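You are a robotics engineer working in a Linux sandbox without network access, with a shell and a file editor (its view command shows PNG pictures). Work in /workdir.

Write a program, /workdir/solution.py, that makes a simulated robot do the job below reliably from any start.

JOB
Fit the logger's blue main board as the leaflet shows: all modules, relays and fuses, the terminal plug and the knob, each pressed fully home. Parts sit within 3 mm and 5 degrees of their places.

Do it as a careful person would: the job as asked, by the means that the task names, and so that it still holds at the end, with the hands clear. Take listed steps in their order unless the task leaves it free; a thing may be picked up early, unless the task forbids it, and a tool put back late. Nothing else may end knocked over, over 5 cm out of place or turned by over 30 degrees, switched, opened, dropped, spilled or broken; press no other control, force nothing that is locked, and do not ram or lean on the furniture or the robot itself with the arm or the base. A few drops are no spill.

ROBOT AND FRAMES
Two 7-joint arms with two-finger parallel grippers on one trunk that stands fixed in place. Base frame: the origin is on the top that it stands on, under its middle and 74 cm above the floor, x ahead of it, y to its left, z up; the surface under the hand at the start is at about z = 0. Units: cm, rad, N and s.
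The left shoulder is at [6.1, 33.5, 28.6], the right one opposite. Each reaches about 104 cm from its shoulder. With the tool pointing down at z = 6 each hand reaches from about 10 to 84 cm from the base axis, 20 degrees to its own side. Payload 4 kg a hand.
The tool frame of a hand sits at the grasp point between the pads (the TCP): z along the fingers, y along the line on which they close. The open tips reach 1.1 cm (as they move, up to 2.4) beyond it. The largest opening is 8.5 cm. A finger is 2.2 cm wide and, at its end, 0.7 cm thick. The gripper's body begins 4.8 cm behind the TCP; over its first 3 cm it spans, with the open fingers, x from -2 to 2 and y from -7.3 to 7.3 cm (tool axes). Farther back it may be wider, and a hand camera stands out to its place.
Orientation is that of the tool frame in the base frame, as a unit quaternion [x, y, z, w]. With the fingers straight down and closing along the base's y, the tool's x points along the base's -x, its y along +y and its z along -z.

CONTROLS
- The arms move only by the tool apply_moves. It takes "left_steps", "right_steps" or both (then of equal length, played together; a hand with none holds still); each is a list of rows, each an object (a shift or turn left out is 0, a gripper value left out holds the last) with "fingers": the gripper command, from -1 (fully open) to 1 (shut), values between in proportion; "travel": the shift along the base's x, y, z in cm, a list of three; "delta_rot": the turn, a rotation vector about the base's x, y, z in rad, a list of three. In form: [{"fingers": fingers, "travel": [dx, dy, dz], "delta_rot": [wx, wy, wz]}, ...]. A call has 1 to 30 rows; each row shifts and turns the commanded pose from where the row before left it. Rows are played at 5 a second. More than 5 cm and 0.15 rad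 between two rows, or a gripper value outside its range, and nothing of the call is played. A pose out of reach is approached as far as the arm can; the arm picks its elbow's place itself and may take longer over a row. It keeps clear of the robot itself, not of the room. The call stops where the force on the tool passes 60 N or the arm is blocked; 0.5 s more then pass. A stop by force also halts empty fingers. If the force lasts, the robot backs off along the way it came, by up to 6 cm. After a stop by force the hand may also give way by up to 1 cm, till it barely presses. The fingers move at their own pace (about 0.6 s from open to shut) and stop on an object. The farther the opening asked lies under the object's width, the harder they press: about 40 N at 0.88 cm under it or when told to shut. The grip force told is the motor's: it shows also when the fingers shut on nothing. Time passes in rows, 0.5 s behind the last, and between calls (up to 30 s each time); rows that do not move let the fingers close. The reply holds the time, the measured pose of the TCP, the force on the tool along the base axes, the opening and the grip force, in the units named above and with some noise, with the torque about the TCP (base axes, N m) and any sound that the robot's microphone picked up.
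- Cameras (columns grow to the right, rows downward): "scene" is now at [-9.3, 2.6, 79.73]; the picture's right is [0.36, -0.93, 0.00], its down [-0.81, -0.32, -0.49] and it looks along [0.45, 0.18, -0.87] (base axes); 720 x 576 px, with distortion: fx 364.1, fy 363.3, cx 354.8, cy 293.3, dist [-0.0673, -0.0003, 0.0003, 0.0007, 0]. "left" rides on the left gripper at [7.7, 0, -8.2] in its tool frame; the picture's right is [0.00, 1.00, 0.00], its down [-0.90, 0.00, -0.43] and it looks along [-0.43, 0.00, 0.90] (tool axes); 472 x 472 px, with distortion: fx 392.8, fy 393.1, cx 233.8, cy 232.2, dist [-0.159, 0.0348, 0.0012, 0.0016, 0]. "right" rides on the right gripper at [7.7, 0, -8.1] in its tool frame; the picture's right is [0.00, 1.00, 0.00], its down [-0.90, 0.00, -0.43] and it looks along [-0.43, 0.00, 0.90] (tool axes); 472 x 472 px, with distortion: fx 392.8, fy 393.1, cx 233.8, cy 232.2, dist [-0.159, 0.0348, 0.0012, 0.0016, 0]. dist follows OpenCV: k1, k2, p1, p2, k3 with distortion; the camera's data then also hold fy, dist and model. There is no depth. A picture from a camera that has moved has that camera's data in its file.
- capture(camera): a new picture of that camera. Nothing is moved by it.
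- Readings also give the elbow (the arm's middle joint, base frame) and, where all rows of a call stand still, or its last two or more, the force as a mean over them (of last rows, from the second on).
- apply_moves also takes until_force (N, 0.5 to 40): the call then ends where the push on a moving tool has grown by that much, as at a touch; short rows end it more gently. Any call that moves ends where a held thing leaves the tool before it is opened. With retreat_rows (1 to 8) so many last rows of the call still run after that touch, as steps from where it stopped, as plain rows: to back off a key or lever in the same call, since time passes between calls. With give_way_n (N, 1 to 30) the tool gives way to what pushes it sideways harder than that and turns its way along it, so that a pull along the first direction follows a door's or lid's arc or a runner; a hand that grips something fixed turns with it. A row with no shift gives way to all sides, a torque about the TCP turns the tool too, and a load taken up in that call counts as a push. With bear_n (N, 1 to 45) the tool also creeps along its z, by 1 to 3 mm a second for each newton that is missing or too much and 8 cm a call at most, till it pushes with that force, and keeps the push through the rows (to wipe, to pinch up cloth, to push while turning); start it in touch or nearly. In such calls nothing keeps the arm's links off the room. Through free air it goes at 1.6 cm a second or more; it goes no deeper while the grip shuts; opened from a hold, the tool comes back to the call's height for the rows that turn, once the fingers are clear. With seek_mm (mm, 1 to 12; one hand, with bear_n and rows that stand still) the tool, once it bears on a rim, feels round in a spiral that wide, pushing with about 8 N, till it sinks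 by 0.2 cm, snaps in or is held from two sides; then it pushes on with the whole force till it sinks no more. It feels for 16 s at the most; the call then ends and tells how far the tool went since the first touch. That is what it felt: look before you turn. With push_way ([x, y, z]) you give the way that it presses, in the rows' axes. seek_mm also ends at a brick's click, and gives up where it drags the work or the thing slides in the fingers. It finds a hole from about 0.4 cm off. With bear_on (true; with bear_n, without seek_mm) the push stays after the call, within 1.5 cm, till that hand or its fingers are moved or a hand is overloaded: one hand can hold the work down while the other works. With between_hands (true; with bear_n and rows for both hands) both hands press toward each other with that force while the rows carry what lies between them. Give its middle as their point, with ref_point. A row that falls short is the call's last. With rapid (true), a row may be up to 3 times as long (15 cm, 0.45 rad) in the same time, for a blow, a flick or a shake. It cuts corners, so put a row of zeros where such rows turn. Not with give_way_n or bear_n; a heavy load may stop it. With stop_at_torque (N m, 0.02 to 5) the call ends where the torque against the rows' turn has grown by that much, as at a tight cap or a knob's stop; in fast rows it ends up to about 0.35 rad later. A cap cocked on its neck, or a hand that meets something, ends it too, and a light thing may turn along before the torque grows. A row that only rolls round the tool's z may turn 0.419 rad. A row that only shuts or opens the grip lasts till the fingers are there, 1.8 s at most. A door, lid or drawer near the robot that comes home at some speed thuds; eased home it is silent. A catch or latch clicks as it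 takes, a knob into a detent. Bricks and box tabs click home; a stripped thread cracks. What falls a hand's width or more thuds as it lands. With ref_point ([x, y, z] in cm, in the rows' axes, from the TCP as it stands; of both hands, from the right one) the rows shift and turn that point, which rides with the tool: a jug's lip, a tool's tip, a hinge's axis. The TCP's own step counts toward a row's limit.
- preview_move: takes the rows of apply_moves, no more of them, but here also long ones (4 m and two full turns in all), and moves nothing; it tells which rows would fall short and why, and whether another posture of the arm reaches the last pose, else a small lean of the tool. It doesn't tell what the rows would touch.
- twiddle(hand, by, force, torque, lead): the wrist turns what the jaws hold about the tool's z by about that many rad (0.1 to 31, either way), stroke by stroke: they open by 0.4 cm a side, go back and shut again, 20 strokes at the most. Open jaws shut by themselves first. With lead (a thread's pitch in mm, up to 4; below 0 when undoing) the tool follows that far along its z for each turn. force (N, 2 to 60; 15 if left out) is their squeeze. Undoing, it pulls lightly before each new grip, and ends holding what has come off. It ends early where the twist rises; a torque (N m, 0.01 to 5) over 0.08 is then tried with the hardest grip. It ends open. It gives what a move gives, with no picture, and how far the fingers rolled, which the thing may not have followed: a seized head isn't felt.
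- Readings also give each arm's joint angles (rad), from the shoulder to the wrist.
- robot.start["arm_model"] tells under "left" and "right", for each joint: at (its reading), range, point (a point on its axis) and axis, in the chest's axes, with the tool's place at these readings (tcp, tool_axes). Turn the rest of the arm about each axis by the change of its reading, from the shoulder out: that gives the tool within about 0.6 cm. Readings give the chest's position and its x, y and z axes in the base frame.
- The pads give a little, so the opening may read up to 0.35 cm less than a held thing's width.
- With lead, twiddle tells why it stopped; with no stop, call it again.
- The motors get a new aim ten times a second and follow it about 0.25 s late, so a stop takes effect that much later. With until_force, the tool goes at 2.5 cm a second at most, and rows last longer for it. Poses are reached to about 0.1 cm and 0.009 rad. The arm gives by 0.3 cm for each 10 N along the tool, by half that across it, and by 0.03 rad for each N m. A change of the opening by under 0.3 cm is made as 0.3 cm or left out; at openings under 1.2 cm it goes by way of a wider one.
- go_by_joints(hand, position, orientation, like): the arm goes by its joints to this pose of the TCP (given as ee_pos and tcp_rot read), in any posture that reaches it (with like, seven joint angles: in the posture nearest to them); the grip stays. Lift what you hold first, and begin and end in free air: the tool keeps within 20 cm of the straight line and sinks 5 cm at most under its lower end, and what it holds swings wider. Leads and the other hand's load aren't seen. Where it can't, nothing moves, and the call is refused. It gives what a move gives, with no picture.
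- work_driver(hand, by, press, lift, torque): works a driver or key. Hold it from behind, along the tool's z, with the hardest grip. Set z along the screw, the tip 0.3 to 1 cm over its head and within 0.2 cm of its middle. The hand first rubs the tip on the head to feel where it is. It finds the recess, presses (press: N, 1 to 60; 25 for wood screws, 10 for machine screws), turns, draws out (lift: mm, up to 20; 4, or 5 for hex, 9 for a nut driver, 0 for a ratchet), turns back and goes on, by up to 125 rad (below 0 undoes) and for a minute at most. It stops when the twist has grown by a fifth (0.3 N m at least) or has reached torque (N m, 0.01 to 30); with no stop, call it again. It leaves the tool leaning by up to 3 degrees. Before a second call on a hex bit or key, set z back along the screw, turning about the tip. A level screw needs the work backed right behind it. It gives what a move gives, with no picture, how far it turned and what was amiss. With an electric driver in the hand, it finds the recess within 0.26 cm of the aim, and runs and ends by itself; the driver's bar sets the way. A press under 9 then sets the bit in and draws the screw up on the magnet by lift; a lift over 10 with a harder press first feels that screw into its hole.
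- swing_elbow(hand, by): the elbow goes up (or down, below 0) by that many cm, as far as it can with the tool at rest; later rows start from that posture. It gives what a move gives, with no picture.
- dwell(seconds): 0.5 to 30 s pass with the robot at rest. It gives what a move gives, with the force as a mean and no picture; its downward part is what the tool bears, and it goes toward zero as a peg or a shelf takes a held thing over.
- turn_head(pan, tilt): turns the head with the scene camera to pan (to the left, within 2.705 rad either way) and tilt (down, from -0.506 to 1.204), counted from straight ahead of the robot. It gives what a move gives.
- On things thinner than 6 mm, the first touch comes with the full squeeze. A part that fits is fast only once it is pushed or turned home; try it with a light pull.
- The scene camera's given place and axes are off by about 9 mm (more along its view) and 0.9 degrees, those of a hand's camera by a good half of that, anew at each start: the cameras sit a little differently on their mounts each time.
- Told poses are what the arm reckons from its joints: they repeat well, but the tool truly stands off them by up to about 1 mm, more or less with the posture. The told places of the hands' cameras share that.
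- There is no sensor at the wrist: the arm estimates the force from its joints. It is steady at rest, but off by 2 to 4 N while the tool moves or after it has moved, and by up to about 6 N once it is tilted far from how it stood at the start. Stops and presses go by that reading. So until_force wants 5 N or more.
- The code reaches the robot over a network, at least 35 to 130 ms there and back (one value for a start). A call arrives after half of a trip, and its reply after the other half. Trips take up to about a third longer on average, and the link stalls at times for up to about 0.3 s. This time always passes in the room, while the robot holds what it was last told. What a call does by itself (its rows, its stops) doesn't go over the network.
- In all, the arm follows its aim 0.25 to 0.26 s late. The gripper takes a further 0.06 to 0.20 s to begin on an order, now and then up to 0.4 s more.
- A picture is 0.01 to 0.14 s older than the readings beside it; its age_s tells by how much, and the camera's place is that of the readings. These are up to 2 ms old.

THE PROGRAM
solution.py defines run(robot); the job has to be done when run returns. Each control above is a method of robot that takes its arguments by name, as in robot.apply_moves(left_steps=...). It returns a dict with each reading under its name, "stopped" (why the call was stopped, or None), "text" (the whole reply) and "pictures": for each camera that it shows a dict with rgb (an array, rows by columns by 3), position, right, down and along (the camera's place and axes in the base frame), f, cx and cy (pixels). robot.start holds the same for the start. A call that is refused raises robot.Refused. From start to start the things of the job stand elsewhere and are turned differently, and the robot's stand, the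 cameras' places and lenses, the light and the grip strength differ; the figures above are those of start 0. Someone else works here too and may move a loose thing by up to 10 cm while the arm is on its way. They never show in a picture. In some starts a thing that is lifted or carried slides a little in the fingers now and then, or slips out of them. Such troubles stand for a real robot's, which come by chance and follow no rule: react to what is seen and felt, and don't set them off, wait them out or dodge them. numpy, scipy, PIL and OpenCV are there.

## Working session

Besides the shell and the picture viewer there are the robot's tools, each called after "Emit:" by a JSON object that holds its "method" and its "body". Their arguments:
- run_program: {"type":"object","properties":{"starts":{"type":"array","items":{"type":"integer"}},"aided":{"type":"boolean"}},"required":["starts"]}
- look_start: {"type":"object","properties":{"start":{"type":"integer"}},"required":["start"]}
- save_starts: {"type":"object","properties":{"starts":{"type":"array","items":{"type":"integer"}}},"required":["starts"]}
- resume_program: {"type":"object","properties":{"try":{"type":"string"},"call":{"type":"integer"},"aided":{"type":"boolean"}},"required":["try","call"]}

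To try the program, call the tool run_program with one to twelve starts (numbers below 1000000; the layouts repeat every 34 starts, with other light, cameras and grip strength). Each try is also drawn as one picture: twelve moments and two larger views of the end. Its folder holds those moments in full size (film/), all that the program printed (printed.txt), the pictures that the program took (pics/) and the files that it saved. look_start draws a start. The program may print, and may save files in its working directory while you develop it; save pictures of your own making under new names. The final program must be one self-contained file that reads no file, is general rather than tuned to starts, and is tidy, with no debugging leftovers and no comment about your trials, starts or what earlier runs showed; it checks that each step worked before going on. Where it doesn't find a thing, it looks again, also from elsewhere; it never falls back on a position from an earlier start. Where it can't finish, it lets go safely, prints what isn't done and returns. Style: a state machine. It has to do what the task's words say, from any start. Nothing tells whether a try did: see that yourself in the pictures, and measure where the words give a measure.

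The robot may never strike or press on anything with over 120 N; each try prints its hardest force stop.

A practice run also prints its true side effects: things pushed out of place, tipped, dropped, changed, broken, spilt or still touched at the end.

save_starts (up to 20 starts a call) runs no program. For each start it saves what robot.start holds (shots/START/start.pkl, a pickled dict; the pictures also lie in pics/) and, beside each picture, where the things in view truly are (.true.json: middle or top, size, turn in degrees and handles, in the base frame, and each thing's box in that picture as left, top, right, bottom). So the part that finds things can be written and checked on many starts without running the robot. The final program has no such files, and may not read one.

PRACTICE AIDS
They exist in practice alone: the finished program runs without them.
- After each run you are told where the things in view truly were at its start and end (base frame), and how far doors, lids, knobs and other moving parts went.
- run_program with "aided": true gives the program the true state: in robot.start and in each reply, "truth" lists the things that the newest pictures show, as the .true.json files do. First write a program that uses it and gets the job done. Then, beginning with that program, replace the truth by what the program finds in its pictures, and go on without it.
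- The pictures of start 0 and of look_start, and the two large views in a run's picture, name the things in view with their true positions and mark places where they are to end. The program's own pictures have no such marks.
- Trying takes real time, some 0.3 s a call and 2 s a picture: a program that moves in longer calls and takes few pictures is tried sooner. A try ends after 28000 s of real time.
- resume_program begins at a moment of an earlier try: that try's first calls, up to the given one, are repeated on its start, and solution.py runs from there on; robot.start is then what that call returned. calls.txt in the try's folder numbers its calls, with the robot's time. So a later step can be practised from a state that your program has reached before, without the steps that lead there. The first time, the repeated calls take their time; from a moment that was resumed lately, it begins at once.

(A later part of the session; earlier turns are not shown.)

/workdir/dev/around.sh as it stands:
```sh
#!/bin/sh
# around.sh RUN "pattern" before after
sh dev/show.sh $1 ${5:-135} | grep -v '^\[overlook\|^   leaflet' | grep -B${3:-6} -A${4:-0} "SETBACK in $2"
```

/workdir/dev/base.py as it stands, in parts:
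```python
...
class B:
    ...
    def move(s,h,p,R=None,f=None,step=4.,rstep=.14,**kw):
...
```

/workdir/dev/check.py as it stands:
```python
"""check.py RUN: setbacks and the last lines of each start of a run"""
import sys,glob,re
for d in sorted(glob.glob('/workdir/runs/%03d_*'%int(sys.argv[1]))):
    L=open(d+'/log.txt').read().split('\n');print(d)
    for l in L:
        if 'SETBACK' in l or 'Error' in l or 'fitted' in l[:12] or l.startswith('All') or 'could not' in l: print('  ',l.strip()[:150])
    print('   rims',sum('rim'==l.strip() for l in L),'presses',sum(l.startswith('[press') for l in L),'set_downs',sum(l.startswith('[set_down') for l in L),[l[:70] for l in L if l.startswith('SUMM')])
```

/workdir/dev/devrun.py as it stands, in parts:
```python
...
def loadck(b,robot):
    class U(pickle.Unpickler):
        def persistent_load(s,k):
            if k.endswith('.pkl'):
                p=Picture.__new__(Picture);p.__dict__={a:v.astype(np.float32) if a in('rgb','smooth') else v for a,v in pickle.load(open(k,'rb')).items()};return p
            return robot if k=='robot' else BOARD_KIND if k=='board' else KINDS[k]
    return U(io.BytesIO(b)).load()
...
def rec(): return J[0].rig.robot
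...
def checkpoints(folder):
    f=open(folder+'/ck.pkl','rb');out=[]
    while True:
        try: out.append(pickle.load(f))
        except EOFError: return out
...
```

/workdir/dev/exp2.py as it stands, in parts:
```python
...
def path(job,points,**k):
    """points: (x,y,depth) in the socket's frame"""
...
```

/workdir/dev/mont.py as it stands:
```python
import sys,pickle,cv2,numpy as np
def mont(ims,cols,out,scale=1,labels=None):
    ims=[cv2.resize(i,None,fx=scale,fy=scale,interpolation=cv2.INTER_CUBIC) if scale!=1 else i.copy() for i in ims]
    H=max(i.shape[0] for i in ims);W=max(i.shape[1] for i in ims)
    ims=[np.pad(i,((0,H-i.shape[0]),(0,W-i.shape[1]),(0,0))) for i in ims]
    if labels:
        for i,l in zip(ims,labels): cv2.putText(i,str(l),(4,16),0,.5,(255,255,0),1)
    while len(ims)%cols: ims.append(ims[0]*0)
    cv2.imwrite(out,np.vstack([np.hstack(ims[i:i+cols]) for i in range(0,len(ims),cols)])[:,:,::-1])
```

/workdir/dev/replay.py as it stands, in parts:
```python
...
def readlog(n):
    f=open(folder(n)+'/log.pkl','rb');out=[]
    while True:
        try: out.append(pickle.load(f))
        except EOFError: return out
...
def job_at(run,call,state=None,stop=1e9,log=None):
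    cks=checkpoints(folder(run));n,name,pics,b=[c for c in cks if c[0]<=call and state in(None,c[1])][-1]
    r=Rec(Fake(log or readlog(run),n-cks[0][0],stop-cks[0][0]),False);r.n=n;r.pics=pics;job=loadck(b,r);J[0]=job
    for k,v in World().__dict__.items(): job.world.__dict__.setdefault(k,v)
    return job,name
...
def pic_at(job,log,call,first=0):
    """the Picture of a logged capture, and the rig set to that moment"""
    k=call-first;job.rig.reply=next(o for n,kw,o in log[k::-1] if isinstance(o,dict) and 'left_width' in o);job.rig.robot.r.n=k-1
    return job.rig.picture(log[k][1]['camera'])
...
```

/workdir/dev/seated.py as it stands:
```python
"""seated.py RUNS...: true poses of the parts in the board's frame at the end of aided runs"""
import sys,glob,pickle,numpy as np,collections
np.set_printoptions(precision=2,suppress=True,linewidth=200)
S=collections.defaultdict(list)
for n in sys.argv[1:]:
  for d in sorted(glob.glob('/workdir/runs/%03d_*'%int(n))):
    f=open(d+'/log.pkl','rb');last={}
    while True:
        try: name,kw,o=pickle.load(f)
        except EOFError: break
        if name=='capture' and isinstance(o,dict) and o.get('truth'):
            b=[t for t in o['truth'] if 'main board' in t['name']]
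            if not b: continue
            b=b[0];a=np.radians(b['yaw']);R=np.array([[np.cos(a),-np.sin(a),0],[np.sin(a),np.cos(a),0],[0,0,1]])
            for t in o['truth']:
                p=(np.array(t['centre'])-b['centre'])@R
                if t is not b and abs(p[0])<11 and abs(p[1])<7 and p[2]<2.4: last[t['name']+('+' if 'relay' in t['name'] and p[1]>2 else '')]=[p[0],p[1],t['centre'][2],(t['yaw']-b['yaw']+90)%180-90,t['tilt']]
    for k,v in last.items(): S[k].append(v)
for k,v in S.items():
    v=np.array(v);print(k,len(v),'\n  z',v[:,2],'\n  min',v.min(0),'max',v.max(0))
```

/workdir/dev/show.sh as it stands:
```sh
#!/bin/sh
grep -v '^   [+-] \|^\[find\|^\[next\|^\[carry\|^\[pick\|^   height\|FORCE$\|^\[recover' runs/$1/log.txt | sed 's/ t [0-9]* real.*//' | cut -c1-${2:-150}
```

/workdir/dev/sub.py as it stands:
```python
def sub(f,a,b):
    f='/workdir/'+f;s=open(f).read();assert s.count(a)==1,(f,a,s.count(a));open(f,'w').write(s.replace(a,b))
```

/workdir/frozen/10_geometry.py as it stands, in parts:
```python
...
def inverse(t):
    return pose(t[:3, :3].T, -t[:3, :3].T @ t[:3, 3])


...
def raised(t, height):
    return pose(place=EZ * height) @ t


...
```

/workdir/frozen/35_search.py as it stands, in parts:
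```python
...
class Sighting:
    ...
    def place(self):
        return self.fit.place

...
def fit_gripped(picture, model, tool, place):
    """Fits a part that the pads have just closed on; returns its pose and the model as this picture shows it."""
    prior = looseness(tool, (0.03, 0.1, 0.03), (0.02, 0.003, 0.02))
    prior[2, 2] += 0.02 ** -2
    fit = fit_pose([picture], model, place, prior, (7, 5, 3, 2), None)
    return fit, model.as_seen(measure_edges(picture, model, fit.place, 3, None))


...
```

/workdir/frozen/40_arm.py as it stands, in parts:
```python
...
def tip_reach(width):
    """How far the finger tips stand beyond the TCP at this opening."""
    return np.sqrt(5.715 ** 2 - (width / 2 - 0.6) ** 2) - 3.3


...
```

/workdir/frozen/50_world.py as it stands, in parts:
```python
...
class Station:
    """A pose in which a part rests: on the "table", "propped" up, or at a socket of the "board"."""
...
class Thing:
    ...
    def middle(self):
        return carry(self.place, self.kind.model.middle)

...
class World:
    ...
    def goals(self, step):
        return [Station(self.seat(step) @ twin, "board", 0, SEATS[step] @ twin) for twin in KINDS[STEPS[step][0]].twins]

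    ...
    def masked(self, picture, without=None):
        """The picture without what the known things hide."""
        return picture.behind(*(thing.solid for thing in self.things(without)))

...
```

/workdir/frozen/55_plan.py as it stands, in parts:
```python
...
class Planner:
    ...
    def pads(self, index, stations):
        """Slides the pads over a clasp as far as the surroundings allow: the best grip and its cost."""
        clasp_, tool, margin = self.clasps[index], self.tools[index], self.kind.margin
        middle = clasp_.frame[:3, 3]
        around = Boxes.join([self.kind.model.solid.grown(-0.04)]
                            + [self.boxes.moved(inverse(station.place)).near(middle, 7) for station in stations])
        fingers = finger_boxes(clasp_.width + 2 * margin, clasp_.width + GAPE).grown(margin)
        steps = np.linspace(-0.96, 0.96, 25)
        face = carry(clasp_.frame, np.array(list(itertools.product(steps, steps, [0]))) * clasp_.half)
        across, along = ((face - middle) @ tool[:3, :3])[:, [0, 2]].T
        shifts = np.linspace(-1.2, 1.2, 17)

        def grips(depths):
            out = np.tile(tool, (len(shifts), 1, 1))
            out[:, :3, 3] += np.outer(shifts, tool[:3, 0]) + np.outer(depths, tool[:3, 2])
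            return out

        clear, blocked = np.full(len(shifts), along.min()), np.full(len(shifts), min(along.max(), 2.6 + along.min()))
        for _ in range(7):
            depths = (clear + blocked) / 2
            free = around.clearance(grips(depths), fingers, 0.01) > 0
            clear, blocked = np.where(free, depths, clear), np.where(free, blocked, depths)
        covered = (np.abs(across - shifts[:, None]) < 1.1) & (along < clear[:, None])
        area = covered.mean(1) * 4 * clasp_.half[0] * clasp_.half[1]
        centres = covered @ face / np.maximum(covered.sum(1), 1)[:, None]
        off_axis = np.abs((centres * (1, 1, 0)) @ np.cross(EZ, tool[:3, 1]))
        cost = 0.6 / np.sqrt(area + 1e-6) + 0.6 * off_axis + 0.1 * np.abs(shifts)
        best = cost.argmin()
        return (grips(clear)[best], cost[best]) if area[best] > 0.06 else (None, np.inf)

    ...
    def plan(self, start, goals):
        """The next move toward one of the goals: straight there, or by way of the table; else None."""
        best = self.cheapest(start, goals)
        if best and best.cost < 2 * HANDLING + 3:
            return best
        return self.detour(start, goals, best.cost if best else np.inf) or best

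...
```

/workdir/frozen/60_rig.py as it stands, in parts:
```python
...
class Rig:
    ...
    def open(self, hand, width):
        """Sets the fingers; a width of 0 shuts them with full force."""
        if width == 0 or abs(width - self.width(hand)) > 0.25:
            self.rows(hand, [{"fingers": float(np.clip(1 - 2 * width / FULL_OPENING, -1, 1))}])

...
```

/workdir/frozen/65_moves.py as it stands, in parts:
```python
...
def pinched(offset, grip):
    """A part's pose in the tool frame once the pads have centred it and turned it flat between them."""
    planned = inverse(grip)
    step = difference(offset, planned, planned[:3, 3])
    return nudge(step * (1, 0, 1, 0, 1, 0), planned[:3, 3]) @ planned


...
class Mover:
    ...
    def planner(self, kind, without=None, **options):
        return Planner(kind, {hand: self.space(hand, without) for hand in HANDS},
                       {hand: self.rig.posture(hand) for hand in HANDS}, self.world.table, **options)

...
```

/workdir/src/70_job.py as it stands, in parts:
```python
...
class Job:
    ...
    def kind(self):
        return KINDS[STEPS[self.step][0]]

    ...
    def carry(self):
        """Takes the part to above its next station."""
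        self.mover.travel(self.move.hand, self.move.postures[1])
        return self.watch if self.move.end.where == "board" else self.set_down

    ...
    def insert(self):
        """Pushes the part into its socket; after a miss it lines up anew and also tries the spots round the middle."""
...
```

Emit:
{"method": "run_program", "body": {"starts": [22,23,24,25], "aided": true}}

```text
start 22: the program ran to its end; ended at 1520 s after 693 calls; force stops 0; side effects: none; picture: runs/032_start22/film.png
truly, at the start (base frame, cm): blue main board middle [30.0, 1.4, 2.1], turned -103.0 degrees; display module middle [26.6, 23.7, 0.9], turned 114.0 degrees; controller module middle [39.2, 29.1, 0.9], turned -167.0 degrees; red driver module middle [36.0, -21.0, 1.4], turned 112.0 degrees; purple shunt module middle [8.3, -19.1, 1.0], turned 7.0 degrees; orange relay middle [44.0, -21.3, 1.1], turned 5.0 degrees; orange relay middle [30.3, -34.1, 1.1], turned -37.0 degrees; red blade fuse middle [15.6, 25.4, 0.2], turned 3.0 degrees; blue blade fuse middle [34.2, 24.0, 0.2], turned 99.0 degrees; green terminal plug middle [8.9, -24.5, 0.8], turned -80.0 degrees; silver knob middle [9.8, -4.3, 0.9], turned 27.0 degrees; logger leaflet middle [54.8, 6.4, 13.3], turned -92.0 degrees; fuse stand middle [27.5, 36.5, 0.6], turned -90.0 degrees
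truly, at the end (base frame, cm): blue main board middle [30.0, 1.4, 2.1], turned -103.0 degrees; display module middle [35.1, 6.6, 3.0], turned -103.0 degrees; controller module middle [30.1, 8.1, 3.0], turned -103.0 degrees; red driver module middle [33.3, -0.9, 3.4], turned -103.0 degrees; purple shunt module middle [28.4, 0.9, 3.1], turned -103.0 degrees; orange relay middle [32.4, -6.6, 4.0], turned -103.0 degrees; orange relay middle [28.2, -5.6, 4.0], turned -103.0 degrees; red blade fuse middle [26.7, 11.0, 3.1], turned 77.0 degrees; blue blade fuse middle [25.8, 7.1, 3.2], turned 75.0 degrees; green terminal plug middle [24.6, 1.8, 3.2], turned -103.0 degrees; silver knob middle [23.9, -5.0, 3.9], turned 99.0 degrees
All parts are fitted.SUMMARY calls 693 pics 690 t 1520 real 796 (robot 574) fitted 10 setbacks

start 23: the program ran to its end; ended at 1464 s after 704 calls; force stops 0; side effects: none; picture: runs/032_start23/film.png
truly, at the start (base frame, cm): blue main board middle [22.7, 29.1, 2.1], turned -106.0 degrees; display module middle [6.8, 52.9, 0.9], turned -119.0 degrees; red driver module middle [38.5, -5.9, 1.4], turned -39.0 degrees; purple shunt module middle [35.9, 12.1, 1.0], turned 86.0 degrees; orange relay middle [32.1, -3.7, 1.1], turned -63.0 degrees; orange relay middle [33.5, -17.4, 1.1], turned -80.0 degrees; red blade fuse middle [25.6, 47.6, 0.2], turned -43.0 degrees; blue blade fuse middle [37.1, 27.8, 0.2], turned -9.0 degrees; green terminal plug middle [23.2, 8.6, 0.8], turned 100.0 degrees; silver knob middle [11.7, -3.6, 0.9], turned -114.0 degrees; fuse stand middle [27.5, 56.5, 0.6], turned -90.0 degrees; logger leaflet middle [54.3, 30.1, 13.3], turned -82.0 degrees
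truly, at the end (base frame, cm): blue main board middle [22.7, 29.1, 2.1], turned -106.0 degrees; display module middle [28.1, 34.1, 3.0], turned -106.0 degrees; controller module middle [23.2, 35.8, 3.0], turned -106.0 degrees; red driver module middle [26.0, 26.7, 3.4], turned -106.0 degrees; purple shunt module middle [21.1, 28.7, 3.1], turned -106.0 degrees; orange relay middle [20.6, 22.2, 4.1], turned -106.0 degrees; orange relay middle [24.8, 21.0, 4.0], turned -107.0 degrees; red blade fuse middle [19.8, 38.8, 3.2], turned -106.0 degrees; blue blade fuse middle [18.8, 35.0, 3.2], turned -105.0 degrees; green terminal plug middle [17.4, 29.8, 3.2], turned -106.0 degrees; silver knob middle [16.4, 23.0, 3.9], turned -177.0 degrees
All parts are fitted.SUMMARY calls 704 pics 702 t 1464 real 855 (robot 599) fitted 10 setbacks 6:inspect:an't be made out x1; 6:pick: part as planned x1; 6:inspect:ger where it was x1;

start 24: the program ran to its end; ended at 1473 s after 694 calls; force stops 0; side effects: none; picture: runs/032_start24/film.png
truly, at the start (base frame, cm): blue main board middle [17.8, 7.1, 2.1], turned -93.0 degrees; controller module middle [36.3, 27.3, 0.9], turned -84.0 degrees; red driver module middle [27.4, -36.7, 1.4], turned 159.0 degrees; purple shunt module middle [21.6, -13.1, 1.0], turned 143.0 degrees; orange relay middle [30.0, 1.9, 1.1], turned -98.0 degrees; orange relay middle [20.4, -24.6, 1.1], turned -17.0 degrees; red blade fuse middle [36.8, 4.7, 0.2], turned 64.0 degrees; blue blade fuse middle [20.3, 32.8, 0.2], turned -62.0 degrees; green terminal plug middle [26.8, -29.0, 0.8], turned 72.0 degrees; silver knob middle [27.0, -9.4, 0.9], turned -56.0 degrees; logger leaflet middle [55.1, 3.6, 13.3], turned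 -81.0 degrees; fuse stand middle [27.5, 36.5, 0.6], turned -90.0 degrees
truly, at the end (base frame, cm): blue main board middle [17.8, 7.1, 2.1], turned -93.0 degrees; display module middle [21.9, 13.1, 3.0], turned -93.0 degrees; controller module middle [16.7, 13.8, 2.9], turned -93.0 degrees; red driver module middle [21.5, 5.5, 3.4], turned -92.0 degrees; purple shunt module middle [16.4, 6.4, 3.1], turned -93.0 degrees; orange relay middle [17.2, -0.1, 4.1], turned -93.0 degrees; orange relay middle [21.6, -0.3, 4.0], turned -93.0 degrees; red blade fuse middle [12.8, 16.0, 3.1], turned 87.0 degrees; blue blade fuse middle [12.6, 12.0, 3.2], turned 87.0 degrees; green terminal plug middle [12.5, 6.6, 3.2], turned -93.0 degrees; silver knob middle [13.0, -0.3, 3.9], turned -172.0 degrees
All parts are fitted.SUMMARY calls 694 pics 691 t 1473 real 826 (robot 585) fitted 10 setbacks

start 25: the program ran to its end; ended at 1557 s after 716 calls; force stops 0; side effects: none; picture: runs/032_start25/film.png
truly, at the start (base frame, cm): blue main board middle [30.7, 3.1, 2.1], turned -95.0 degrees; display module middle [5.7, 19.7, 0.9], turned -21.0 degrees; controller module middle [24.7, 26.8, 0.9], turned 105.0 degrees; red driver module middle [6.9, -13.7, 1.4], turned -53.0 degrees; purple shunt module middle [23.0, -39.6, 1.0], turned -8.0 degrees; orange relay middle [30.0, -19.2, 1.1], turned -122.0 degrees; orange relay middle [41.0, -28.0, 1.1], turned -11.0 degrees; red blade fuse middle [42.0, 44.2, 0.2], turned 103.0 degrees; blue blade fuse middle [35.9, 28.3, 0.2], turned -164.0 degrees; green terminal plug middle [37.0, -22.7, 0.8], turned -102.0 degrees; silver knob middle [35.6, -37.0, 0.9], turned -116.0 degrees; logger leaflet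 middle [54.8, 4.3, 13.3], turned -96.0 degrees; fuse stand middle [27.5, 36.5, 0.6], turned -90.0 degrees
truly, at the end (base frame, cm): blue main board middle [30.7, 3.1, 2.1], turned -95.0 degrees; display module middle [35.0, 9.0, 3.0], turned -95.0 degrees; controller module middle [29.9, 9.8, 3.0], turned -95.0 degrees; red driver module middle [34.4, 1.3, 3.4], turned -94.0 degrees; purple shunt module middle [29.3, 2.4, 3.0], turned -95.0 degrees; orange relay middle [30.0, -4.1, 4.1], turned -95.0 degrees; orange relay middle [34.3, -4.4, 4.0], turned -95.0 degrees; red blade fuse middle [26.1, 12.1, 3.2], turned 84.0 degrees; blue blade fuse middle [25.7, 8.1, 3.2], turned -94.0 degrees; green terminal plug middle [25.4, 2.7, 3.2], turned -95.0 degrees; silver knob middle [25.7, -4.1, 3.9], turned 147.0 degrees
All parts are fitted.SUMMARY calls 716 pics 714 t 1557 real 866 (robot 612) fitted 10 setbacks 6:pick: part as planned x1;
```

```bash
cd /workdir; python3 dev/check.py 32; python3 dev/seated.py 32 | grep -A1 "fuse\|relay\|shunt"; sh dev/around.sh 032_start23 "pick" 5 6 170; echo; sh dev/around.sh 032_start25 "pick" 5 8 170
```

```text
/workdir/runs/032_start22
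   All parts are fitted.
   rims 0 presses 0 set_downs 2 []
/workdir/runs/032_start23
   !! SETBACK in inspect step 6 #409: it can't be made out
   !! SETBACK in pick step 6 #432: the fingers did not close on the part as planned
   !! SETBACK in inspect step 6 #441: it is no longer where it was
   All parts are fitted.
   rims 0 presses 0 set_downs 2 []
/workdir/runs/032_start24
   All parts are fitted.
   rims 0 presses 0 set_downs 4 []
/workdir/runs/032_start25
   !! SETBACK in pick step 6 #488: the fingers did not close on the part as planned
   All parts are fitted.
   rims 0 presses 0 set_downs 2 []
purple shunt module 4 
  z [3.1 3.1 3.1 3. ] 
--
orange relay+ 4 
  z [4. 4. 4. 4.] 
--
orange relay 4 
  z [4.  4.1 4.1 4.1] 
--
red blade fuse 4 
  z [3.1 3.2 3.1 3.2] 
--
blue blade fuse 4 
  z [3.2 3.2 3.2 3.2] 
   plan left w1.80 17l>17l table (28.67 7.67 0.19 y-45.0 t88.4) cost 4.5
[approach] step 6 #423 pic 423
   confirm True (26.18 48.37 0.16 y-43.0 t88.4)  TRUE d[-0.07  0.08 -0.02] y-43 t88 pic 426
     #430 shut w 0.00 F [-0.3, 1.0, 6.0]
   gripped [-0.   -0.01  0.   -0.05  0.    0.06] sup 0.36 n 15 marks 22 pic 431 TRUE d[-0.9   0.81 -0.12] y-12/-43 t81/88
  !! SETBACK in pick step 6 #432: the fingers did not close on the part as planned
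   changes [[26.6, 45.5, 0.8]] pic 436
[inspect] step 6 #436 pic 436
  !! SETBACK in inspect step 6 #441: it is no longer where it was
   changes [[26.6, 45.5, 0.8]] pic 445
[inspect] step 6 #448 pic 448
   measure red fuse (26.80 47.34 0.14 y-8.9 t87.3) g16.4 q0.93 s0.80 n278 sc0.87 lead inf TRUE d[-0.05  0.11 -0.02] y-9 t88 pic 455

   plan left w1.80 13l>13l table (25.33 25.67 0.19 y45.0 t88.4) cost 4.4
[approach] step 6 #478 pic 478
   confirm True (41.16 44.05 0.16 y103.5 t88.4)  TRUE d[ 0.09  0.07 -0.01] y103 t88 pic 482
     #486 shut w 1.93 F [-0.4, -0.8, 2.9]
   gripped [ 0.04  0.06  0.    0.16  0.01 -0.13] sup 0.27 n 30 marks 62 pic 487 TRUE d[ 0.34  0.13 -0.22] y106/104 t88/88
  !! SETBACK in pick step 6 #488: the fingers did not close on the part as planned
[inspect] step 6 #491 pic 491
   measure red fuse (40.91 44.03 0.09 y104.8 t88.1) g16.0 q0.93 s0.79 n267 sc0.86 lead inf TRUE d[ 0.03  0.08 -0.08] y104 t88 pic 501
   settle table (40.91 44.04 0.17 y105.4 t88.4)  TRUE d[ 0.03  0.09 -0.01] y104 t88
[plan] step 6 #501 pic 501
   plan left w1.80 8l>8l table (25.33 25.67 0.19 y45.0 t88.4) cost 4.4
[approach] step 6 #502 pic 502
   confirm True (40.97 43.99 0.16 y104.5 t88.4)  TRUE d[ 0.09  0.03 -0.02] y104 t88 pic 506
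     #510 shut w 1.93 F [1.8, -0.6, 3.1]
```

```bash
cd /workdir; for r in 032_start22 032_start23 032_start24 032_start25; do echo $r; awk '/^\[insert\] step [4567]/{f=1} /^\[next_step/{f=0} f' runs/$r/log.txt | grep "rel\|heard\|height\|^\[press\|^\[line" | cut -c1-90 | sed 's/height \([0-9]\) \([^ ]*\) .*/height \1 \2/'; done
```

```text
032_start22
     #369 heard snap
     #369 rel [-0.02  0.05  0.04 -0.01  0.16  0.06] F [0.1, 0.0, 1.7] w 2.8 20N
     #370 rel [-0.03  0.04  0.05 -0.4   0.4   0.21] F [0.0, -0.1, 1.3] w 2.8 20N
   height 4 -0.05
     #419 heard snap
     #419 rel [ 0.02  0.05  0.02 -0.21  0.2   0.13] F [1.7, -0.9, 0.6] w 2.8 20N
     #420 rel [ 0.02  0.03  0.02 -0.2   0.11  0.26] F [1.3, -1.0, 0.9] w 2.8 20N
   height 5 -0.04
     #466 heard snap
     #466 rel [ 0.06 -0.   -0.12 -0.75 -0.3  -0.33] F [-2.0, -2.6, 18.7] w 1.92 20N
     #467 rel [ 0.05 -0.01 -0.11 -0.92 -0.14 -0.52] F [-2.4, -3.9, 19.6] w 1.92 20N
     #468 rel [ 0.06  0.01 -0.1  -0.05 -0.04 -0.15] F [0.1, 0.5, 1.7] w 1.92 
   height 6 -0.06
     #549 heard snap
     #549 rel [ 0.05 -0.   -0.02 -0.5  -0.02 -0.2 ] F [-1.3, 1.2, 2.8] w 1.92 20N
     #550 rel [ 0.05  0.   -0.02 -0.5   0.04 -0.35] F [-0.5, 1.1, 2.5] w 1.92 20N
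   height 7 -0.02
032_start23
     #321 heard snap
     #321 rel [ 0.02 -0.03 -0.01 -0.56 -0.06  0.03] F [-1.0, -1.0, 0.3] w 2.81 20N
     #322 rel [ 0.03 -0.03 -0.02 -0.23  0.2  -0.06] F [-1.1, -0.7, 0.6] w 2.81 20N
   height 4 -0.03
     #365 heard snap
     #365 rel [0.02 0.09 0.05 0.03 0.08 0.26] F [-0.2, -1.6, 0.7] w 2.81 20N
     #366 rel [ 0.02  0.09  0.06 -0.2  -0.09  0.18] F [-0.5, -1.5, 0.9] w 2.81 20N
   height 5 -0.03
     #514 heard snap
     #514 rel [ 0.04  0.04  0.05 -0.48 -0.16  0.22] F [-1.3, -0.6, 2.4] w 1.92 20N
     #515 rel [ 0.04  0.05  0.05 -0.28 -0.02  0.18] F [-1.5, -0.4, 1.5] w 1.92 20N
   height 6 0.04
     #566 heard snap
     #566 rel [-0.07  0.    0.03 -0.5   0.24 -0.18] F [-0.6, -0.6, 2.2] w 1.89 20N
     #567 rel [-0.09  0.01  0.01 -0.1  -0.06 -0.21] F [-1.0, -0.1, 2.6] w 1.89 20N
   height 7 0.09
032_start24
     #348 heard snap
     #348 rel [ 0.06 -0.03  0.05 -0.42 -0.31 -0.1 ] F [1.8, -0.9, 3.1] w 2.82 20N
     #349 rel [ 0.06 -0.03  0.05 -0.06 -0.26  0.  ] F [1.3, -1.9, 2.7] w 2.82 20N
   height 4 -0.01
     #424 heard snap
     #424 rel [ 0.11  0.03  0.07  0.11 -0.32 -0.05] F [-1.0, 0.1, 0.7] w 2.21 20N
     #425 rel [ 0.1   0.03  0.09  0.02  0.08 -0.04] F [-1.5, 0.2, 1.4] w 2.21 20N
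   height 5 0.04
     #508 heard snap
     #508 rel [ 0.06 -0.02 -0.06 -0.69  0.19 -0.37] F [-2.4, -0.9, 1.6] w 1.82 20N
     #509 rel [ 0.08 -0.02 -0.09 -0.94 -0.13 -0.26] F [-2.8, -6.1, 17.5] w 1.82 20N
     #510 rel [ 0.08 -0.02 -0.08 -0.08 -0.    0.07] F [-1.6, -0.5, 2.1] w 1.82 
   height 6 -0.05
     #584 heard snap
     #584 rel [ 0.03 -0.    0.01 -0.68 -0.38 -0.48] F [-1.7, -1.7, 2.6] w 1.89 20N
     #585 rel [ 0.03 -0.    0.01 -0.68 -0.3  -0.27] F [-1.5, -1.6, 2.7] w 1.89 20N
   height 7 -0.03
032_start25
     #402 heard snap
     #402 rel [ 0.02  0.01 -0.06  0.12 -0.06 -0.01] F [-0.7, -1.7, 2.5] w 2.21 20N
     #403 rel [ 0.03  0.01 -0.06  0.2  -0.13  0.15] F [-0.6, -1.8, 2.2] w 2.21 20N
   height 4 0.06
     #455 rel [-0.03  0.07  0.68  0.1   0.05 -0.16] F [1.2, 0.8, 0.9] w 2.8 20N
     #456 heard snap
     #456 rel [-0.01  0.18 -0.08 -0.4   0.03 -0.16] F [0.4, 1.6, 0.3] w 2.8 seek
     #457 rel [-0.01  0.19 -0.1  -0.4  -0.04 -0.02] F [-0.9, -1.2, 20.4] w 2.8 20N
     #458 rel [-0.    0.19 -0.1  -0.14 -0.14  0.02] F [0.0, 1.0, 1.8] w 2.8 
   height 5 -0.06
     #557 heard snap
     #557 rel [-0.02  0.04 -0.08 -0.39  0.14 -0.24] F [0.7, -3.2, 1.9] w 1.93 20N
     #558 rel [-0.03  0.03 -0.1  -0.86  0.15 -0.13] F [-1.9, -6.9, 18.4] w 1.93 20N
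     #559 rel [-0.04  0.03 -0.09 -0.25  0.22 -0.02] F [0.3, -3.1, 3.3] w 1.93 
   height 6 0.06
     #605 heard snap
     #605 rel [-0.02  0.03  0.02 -0.5   0.25  0.01] F [0.4, 0.9, 2.3] w 1.88 20N
     #606 rel [-0.04  0.04  0.02 -0.16 -0.01 -0.15] F [0.4, -0.3, 3.0] w 1.88 20N
   height 7 0.01
```

```bash
cd /workdir; cat > dev/grips.py <<'E'
"""grips.py RUNS: planned overlap of the pads with flat fuses, and the outcome"""
import sys;sys.path.insert(0,'dev')
from replay import *
for n in sys.argv[1:]:
  for d in sorted(glob.glob('/workdir/runs/%03d_*'%int(n))):
    cks=checkpoints(d);L=open(d+'/log.txt').read().split('\n')
    for k,(c,name,pics,b) in enumerate(cks):
        if name!='pick': continue
        job=loadck(b,None)
        if job.step not in(6,7) or job.part.middle[2]>.4: continue
        g=job.move.grip;w=job.move.width;r=tip_reach(w)
        pts=np.array([(0,y,z) for y in np.linspace(-.2,.2,41) for z in np.linspace(.65,1.55,46)]);loc=carry(inverse(g),pts)
        cov=(np.abs(loc[:,0])<1.1)&(loc[:,2]<r)
        i=next(i for i,l in enumerate(L) if l.startswith('[pick] step %d #%d '%(job.step,c)))
        T=job.part.place@g
        out=[l.strip()[:70] for l in L[i:i+5] if 'shut' in l or 'SETB' in l]
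        print(d[-11:],c,'lean',tl(T),'w%.2f'%w,'depth %.2f long %.2f area %.2f'%(np.ptp(pts[cov,1]) if cov.any() else 0,np.ptp(pts[cov,2]) if cov.any() else 0,cov.mean()*.37),out[0].split('shut')[1] if out else '','FAIL' if len(out)>1 else '')
E
OMP_NUM_THREADS=1 python3 dev/grips.py 25 26 30 31 32
```

```text
025_start10 473 lean 2 w1.80 depth 0.30 long 0.90 area 0.28  w 1.85 F [-1.2, 0.3, -1.5] 
025_start10 503 lean 58h w1.80 depth 0.32 long 0.74 area 0.13  w 1.85 F [3.0, 0.6, -3.9] 
025_start10 550 lean 53h w1.80 depth 0.31 long 0.66 area 0.11  w 1.85 F [-2.8, 3.2, -4.3] 
/025_start8 465 lean 43l w1.80 depth 0.31 long 0.60 area 0.11  w 1.83 F [-0.3, 0.8, 1.7] 
/025_start8 510 lean 2 w1.80 depth 0.29 long 0.90 area 0.27  w 1.89 F [-1.0, -0.2, 1.4] 
/025_start8 539 lean 43h w1.80 depth 0.31 long 0.60 area 0.10  w 1.83 F [-1.2, 0.5, 1.1] 
/025_start9 545 lean 2 w1.80 depth 0.29 long 0.90 area 0.27  w 1.88 F [0.9, 1.3, 3.0] 
/025_start9 577 lean 48h w1.80 depth 0.30 long 0.52 area 0.10  w 1.85 F [1.7, -2.2, 4.1] 
/025_start9 624 lean 58h w1.80 depth 0.32 long 0.72 area 0.12  w 1.85 F [0.7, -1.7, 1.3] 
026_start11 591 lean 58h w1.80 depth 0.30 long 0.70 area 0.11  w 1.85 F [1.2, -0.3, 4.3] 
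026_start11 652 lean 3l w1.80 depth 0.35 long 0.90 area 0.29  w 1.87 F [-0.3, -1.6, -0.1] 
026_start11 679 lean 58h w1.80 depth 0.30 long 0.70 area 0.12  w 1.92 F [-1.5, 0.0, -0.9] 
026_start13 450 lean 58h w1.80 depth 0.30 long 0.70 area 0.11  w 1.85 F [-0.3, 1.6, 0.8] 
026_start13 498 lean 27l w1.80 depth 0.30 long 0.76 area 0.13  w 1.85 F [-1.1, -0.2, -0.5] 
026_start13 530 lean 58h w1.80 depth 0.30 long 0.70 area 0.11  w 1.89 F [-1.0, 0.2, -0.4] 
030_start15 448 lean 7l w1.80 depth 0.18 long 0.90 area 0.14  w 0.00 F [1.2, -1.6, 3.8] FAIL
030_start15 476 lean 7h w1.80 depth 0.18 long 0.90 area 0.13  w 0.00 F [0.9, 0.5, 4.4] FAIL
030_start15 503 lean 10l w1.92 depth 0.22 long 0.90 area 0.14  w 1.92 F [0.5, -0.6, 0.6] 
030_start15 535 lean 48h w1.80 depth 0.31 long 0.56 area 0.11  w 1.92 F [-1.0, 0.4, 2.3] 
030_start15 580 lean 43l w1.80 depth 0.32 long 0.62 area 0.11  w 1.92 F [-0.2, 1.9, 1.4] FAIL
030_start15 606 lean 43h w1.80 depth 0.33 long 0.62 area 0.11  w 1.89 F [-0.9, 1.2, 1.7] 
030_start16 407 lean 3h w1.80 depth 0.34 long 0.90 area 0.28  w 1.88 F [-0.3, -0.3, 1.8] 
030_start16 437 lean 58h w1.80 depth 0.30 long 0.70 area 0.11  w 1.88 F [-0.6, -1.7, 0.0] 
030_start16 482 lean 53h w1.80 depth 0.31 long 0.66 area 0.11  w 1.85 F [-0.6, 0.2, 2.8] 
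030_start17 502 lean 48h w1.80 depth 0.33 long 0.58 area 0.11  w 1.84 F [0.8, -0.4, 0.5] 
030_start17 548 lean 7l w1.80 depth 0.19 long 0.90 area 0.14  w 0.00 F [-1.1, 3.3, 3.9] FAIL
030_start17 573 lean 7h w1.80 depth 0.16 long 0.90 area 0.12  w 1.84 F [-0.6, 1.8, 1.0] FAIL
030_start17 600 lean 10l w1.92 depth 0.22 long 0.90 area 0.14  w 1.92 F [-0.1, 0.4, 0.7] 
030_start17 631 lean 2 w1.80 depth 0.29 long 0.90 area 0.27  w 1.84 F [-0.8, 1.4, 1.1] 
030_start17 661 lean 43l w1.80 depth 0.33 long 0.62 area 0.11  w 1.92 F [-2.0, -2.0, -1.0] FAIL
030_start17 683 lean 43h w1.80 depth 0.33 long 0.62 area 0.11  w 1.89 F [-1.3, -0.9, -1.4] 
031_start18 474 lean 3l w1.80 depth 0.34 long 0.90 area 0.28  w 1.84 F [0.5, -0.6, 1.4] 
031_start18 508 lean 58h w1.80 depth 0.32 long 0.72 area 0.12  w 1.88 F [-1.3, 2.1, 5.0] 
031_start18 552 lean 8l w1.80 depth 0.34 long 0.90 area 0.25  w 1.84 F [-2.4, 1.2, 3.8] 
031_start18 579 lean 58h w1.80 depth 0.32 long 0.74 area 0.13  w 1.88 F [-2.2, 1.0, 6.8] 
031_start19 538 lean 8l w1.80 depth 0.35 long 0.90 area 0.25  w 1.91 F [-0.3, -2.3, 0.5] 
031_start19 567 lean 43h w1.80 depth 0.31 long 0.60 area 0.11  w 1.91 F [-1.0, 1.6, 1.1] 
031_start19 615 lean 58h w1.80 depth 0.30 long 0.70 area 0.12  w 1.91 F [0.2, 1.7, 4.9] 
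031_start20 491 lean 8l w1.80 depth 0.35 long 0.90 area 0.25  w 1.87 F [0.8, 1.2, 3.2] 
031_start20 521 lean 43l w1.80 depth 0.31 long 0.60 area 0.11  w 0.00 F [-0.4, 1.6, 4.0] FAIL
031_start20 557 lean 48h w1.80 depth 0.31 long 0.56 area 0.11  w 1.87 F [-0.3, 2.9, 1.9] 
031_start20 604 lean 2 w1.80 depth 0.28 long 0.90 area 0.26  w 1.87 F [0.8, 1.5, 1.6] 
031_start20 635 lean 58h w1.80 depth 0.30 long 0.68 area 0.11  w 1.91 F [2.3, 2.0, 1.3] 
031_start21 454 lean 48h w1.80 depth 0.31 long 0.56 area 0.11  w 1.91 F [0.0, 1.2, 2.8] 
031_start21 495 lean 43l w1.80 depth 0.33 long 0.62 area 0.11  w 1.91 F [0.5, -0.1, 3.5] 
032_start22 449 lean 48h w1.80 depth 0.33 long 0.58 area 0.11  w 1.92 F [0.0, -0.9, -0.1] 
032_start22 500 lean 8l w1.80 depth 0.34 long 0.90 area 0.24  w 1.88 F [1.0, 1.6, 2.7] 
032_start22 533 lean 43h w1.80 depth 0.32 long 0.62 area 0.11  w 1.92 F [1.2, -1.5, -0.2] 
032_start23 429 lean 17l w1.80 depth 0.23 long 0.88 area 0.11  w 0.00 F [-0.3, 1.0, 6.0] FAIL
032_start23 463 lean 22l w1.80 depth 0.29 long 0.88 area 0.14  w 1.89 F [0.5, 0.4, 2.1] 
032_start23 496 lean 58h w1.80 depth 0.32 long 0.72 area 0.12  w 1.92 F [0.1, -0.6, 1.9] 
032_start23 549 lean 58h w1.80 depth 0.30 long 0.70 area 0.11  w 1.92 F [-1.0, 0.5, 2.5] 
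032_start24 458 lean 2 w1.80 depth 0.29 long 0.90 area 0.27  w 1.82 F [0.2, 0.6, 4.3] 
032_start24 490 lean 48h w1.80 depth 0.32 long 0.56 area 0.11  w 1.92 F [1.3, -1.2, 3.0] 
032_start24 542 lean 2 w1.80 depth 0.30 long 0.90 area 0.28  w 1.89 F [1.1, -1.0, 2.8] 
032_start24 567 lean 53h w1.80 depth 0.31 long 0.66 area 0.11  w 1.89 F [0.5, -1.7, 0.8] 
032_start25 485 lean 13l w1.80 depth 0.34 long 0.90 area 0.21  w 1.93 F [-0.4, -0.8, 2.9] FAIL
032_start25 509 lean 8l w1.80 depth 0.33 long 0.90 area 0.24  w 1.93 F [1.8, -0.6, 3.1] 
032_start25 541 lean 48h w1.80 depth 0.32 long 0.56 area 0.11  w 1.93 F [0.0, 0.5, 1.0] 
032_start25 588 lean 58h w1.80 depth 0.30 long 0.68 area 0.11  w 1.88 F [1.1, -0.5, 2.7] 
```

```bash
cd /workdir; cat > /tmp/e.py <<'E'
import sys;sys.path.insert(0,'dev')
from sub import sub
sub('src/55_plan.py','''        cost = 0.6 / np.sqrt(area + 1e-6) + 0.6 * off_axis + 0.1 * np.abs(shifts)
''','''        spans = np.min([covered.reshape(-1, 25, 25).any(2 - axis).mean(1) * 2 * clasp_.half[axis] for axis in (0, 1)], 0)
        cost = 0.6 / np.sqrt(area + 1e-6) + 0.6 * off_axis + 0.1 * np.abs(shifts) + 25 * np.maximum(0.28 - spans, 0)
''')
E
python3 /tmp/e.py; OMP_NUM_THREADS=1 python3 - <<'E'
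import sys;sys.path.insert(0,'dev')
from replay import *
for run,calls in (('30_15',(581,536,607)),('30_17',(662,684)),('32_25',(486,510,542)),('31_21',(496,))):
    log=readlog(run)
    for c in calls:
        job,name=job_at(run,c-1,'pick',log=log)
        h=job.move.hand;p=pic_at(job,log,c+1);part=job.part
        tool=job.rig.tool(h);expected = tool @ pinched(inverse(tool) @ part.place, job.move.grip)
        m=job.world.masked(p,part);rec().truth=log[c+1][2]['truth']
        print(run,c)
        for dz in (0,.12,.2): fit,model=fit_gripped(m,part.kind.model,tool,raised(expected,dz))
for run,c in (('30_15',440),('30_17',540),('32_23',423)):
    job,name=job_at(run,c,'plan');part=job.part
    job.mover.planner(part.kind,part).plan(Station(part.place,part.where),job.world.goals(job.step))
E
```

```text
30_15 581
   gripped [-0.    0.07 -0.   -0.02  0.    0.29] sup 0.27 n 20 marks 42 pic 581 TRUE d[ 0.15  0.3  -0.27] y159/154 t88/88
   gripped [-0.02  0.04 -0.    0.71  0.01 -0.94] sup 0.42 n 30 marks 67 pic 581 TRUE d[ 0.13  0.3  -0.14] y159/154 t88/88
   gripped [ 0.03  0.04  0.    0.3  -0.02 -0.24] sup 0.39 n 28 marks 61 pic 581 TRUE d[ 0.13  0.33 -0.09] y159/154 t88/88
30_15 536
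   gripped [ 0.03  0.03  0.03  0.32 -0.   -0.39] sup 0.66 n 80 marks 117 pic 536 TRUE d[ 0.1   0.   -0.11] y91/91 t88/88
   gripped [ 0.01  0.03  0.01  0.32 -0.01 -0.41] sup 0.83 n 100 marks 115 pic 536 TRUE d[0.12 0.01 0.01] y91/91 t88/88
   gripped [-0.    0.03 -0.    0.32 -0.01 -0.4 ] sup 0.83 n 100 marks 113 pic 536 TRUE d[0.14 0.01 0.09] y91/91 t88/88
30_15 607
   gripped [-0.02 -0.09 -0.02  0.17  0.01 -0.15] sup 0.84 n 102 marks 121 pic 607 TRUE d[ 0.02  0.13 -0.13] y159/158 t87/88
   gripped [-0.01 -0.09 -0.01  0.21  0.   -0.21] sup 0.80 n 94 marks 117 pic 607 TRUE d[ 0.02  0.13 -0.01] y159/158 t87/88
   gripped [-0.01 -0.09 -0.01  0.22  0.   -0.19] sup 0.82 n 95 marks 116 pic 607 TRUE d[0.02 0.13 0.07] y159/158 t87/88
30_17 662
   gripped [ 0.05  0.05  0.    0.08 -0.05  0.05] sup 0.20 n 15 marks 48 pic 662 TRUE d[ 0.08  0.1  -0.2 ] y138/134 t88/88
   gripped [-0.    0.06 -0.    0.54  0.02 -0.57] sup 0.63 n 45 marks 70 pic 662 TRUE d[ 0.06  0.07 -0.05] y138/134 t88/88
   gripped [ 0.06  0.06  0.01  0.24 -0.05 -0.14] sup 0.38 n 27 marks 68 pic 662 TRUE d[ 0.08  0.1  -0.01] y138/134 t88/88
30_17 684
   gripped [-0.02 -0.12 -0.02  0.12  0.   -0.13] sup 0.59 n 61 marks 104 pic 684 TRUE d[ 0.06 -0.08 -0.2 ] y137/137 t89/88
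   gripped [-0.02 -0.13 -0.02 -0.02 -0.   -0.01] sup 0.60 n 70 marks 112 pic 684 TRUE d[ 0.07 -0.08 -0.08] y137/137 t89/88
   gripped [-0.01 -0.14 -0.01 -0.32 -0.01  0.35] sup 0.78 n 91 marks 112 pic 684 TRUE d[ 0.06 -0.1   0.  ] y137/137 t89/88
32_25 486
   gripped [ 0.04  0.06  0.    0.16  0.01 -0.13] sup 0.27 n 30 marks 62 pic 486 TRUE d[ 0.34  0.13 -0.22] y106/104 t88/88
   gripped [-0.12  0.04 -0.01  0.17 -0.   -0.3 ] sup 0.62 n 61 marks 95 pic 486 TRUE d[ 0.18  0.11 -0.05] y106/104 t88/88
   gripped [-0.07  0.04 -0.01  0.44 -0.01 -0.65] sup 0.73 n 75 marks 102 pic 486 TRUE d[0.23 0.12 0.01] y106/104 t88/88
32_25 510
   gripped [-0.08  0.   -0.01  0.41 -0.   -0.56] sup 0.69 n 77 marks 111 pic 510 TRUE d[ 0.1   0.05 -0.09] y105/105 t88/88
   gripped [-0.   -0.    0.    0.3   0.01 -0.64] sup 0.71 n 79 marks 112 pic 510 TRUE d[0.17 0.07 0.  ] y105/105 t88/88
   gripped [ 0.03 -0.    0.01 -0.47  0.02 -0.31] sup 0.69 n 78 marks 112 pic 510 TRUE d[0.21 0.08 0.07] y105/105 t88/88
32_25 542
   gripped [ 0.05 -0.06  0.05  0.13  0.    0.04] sup 0.60 n 72 marks 104 pic 542 TRUE d[-0.05  0.1  -0.1 ] y48/45 t88/88
   gripped [ 0.04 -0.05  0.04  0.6   0.   -0.54] sup 0.65 n 79 marks 116 pic 542 TRUE d[-0.04  0.1   0.02] y48/45 t88/88
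   gripped [ 0.04 -0.04  0.04  0.93  0.   -0.99] sup 0.66 n 80 marks 117 pic 542 TRUE d[-0.03  0.1   0.1 ] y48/46 t88/88
31_21 496
   gripped [ 0.04  0.02  0.01  0.08 -0.04 -0.04] sup 0.68 n 50 marks 55 pic 496 TRUE d[ 0.17 -0.05 -0.27] y106/106 t88/88
   gripped [-0.01  0.02 -0.    0.24  0.03 -0.27] sup 0.72 n 50 marks 65 pic 496 TRUE d[ 0.14 -0.07 -0.11] y106/106 t88/88
   gripped [ 0.05  0.02  0.01  0.13 -0.04 -0.1 ] sup 0.72 n 50 marks 63 pic 496 TRUE d[ 0.17 -0.05 -0.09] y106/106 t88/88
   plan right w1.80 22l>22l table (24.67 -2.33 0.19 y-45.0 t88.4) cost 5.3
   plan right w1.80 22l>22l table (37.05 15.00 0.19 y90.0 t88.4) cost 5.2
   plan left w1.80 22l>22l table (28.67 7.67 0.19 y-45.0 t88.4) cost 4.5
```

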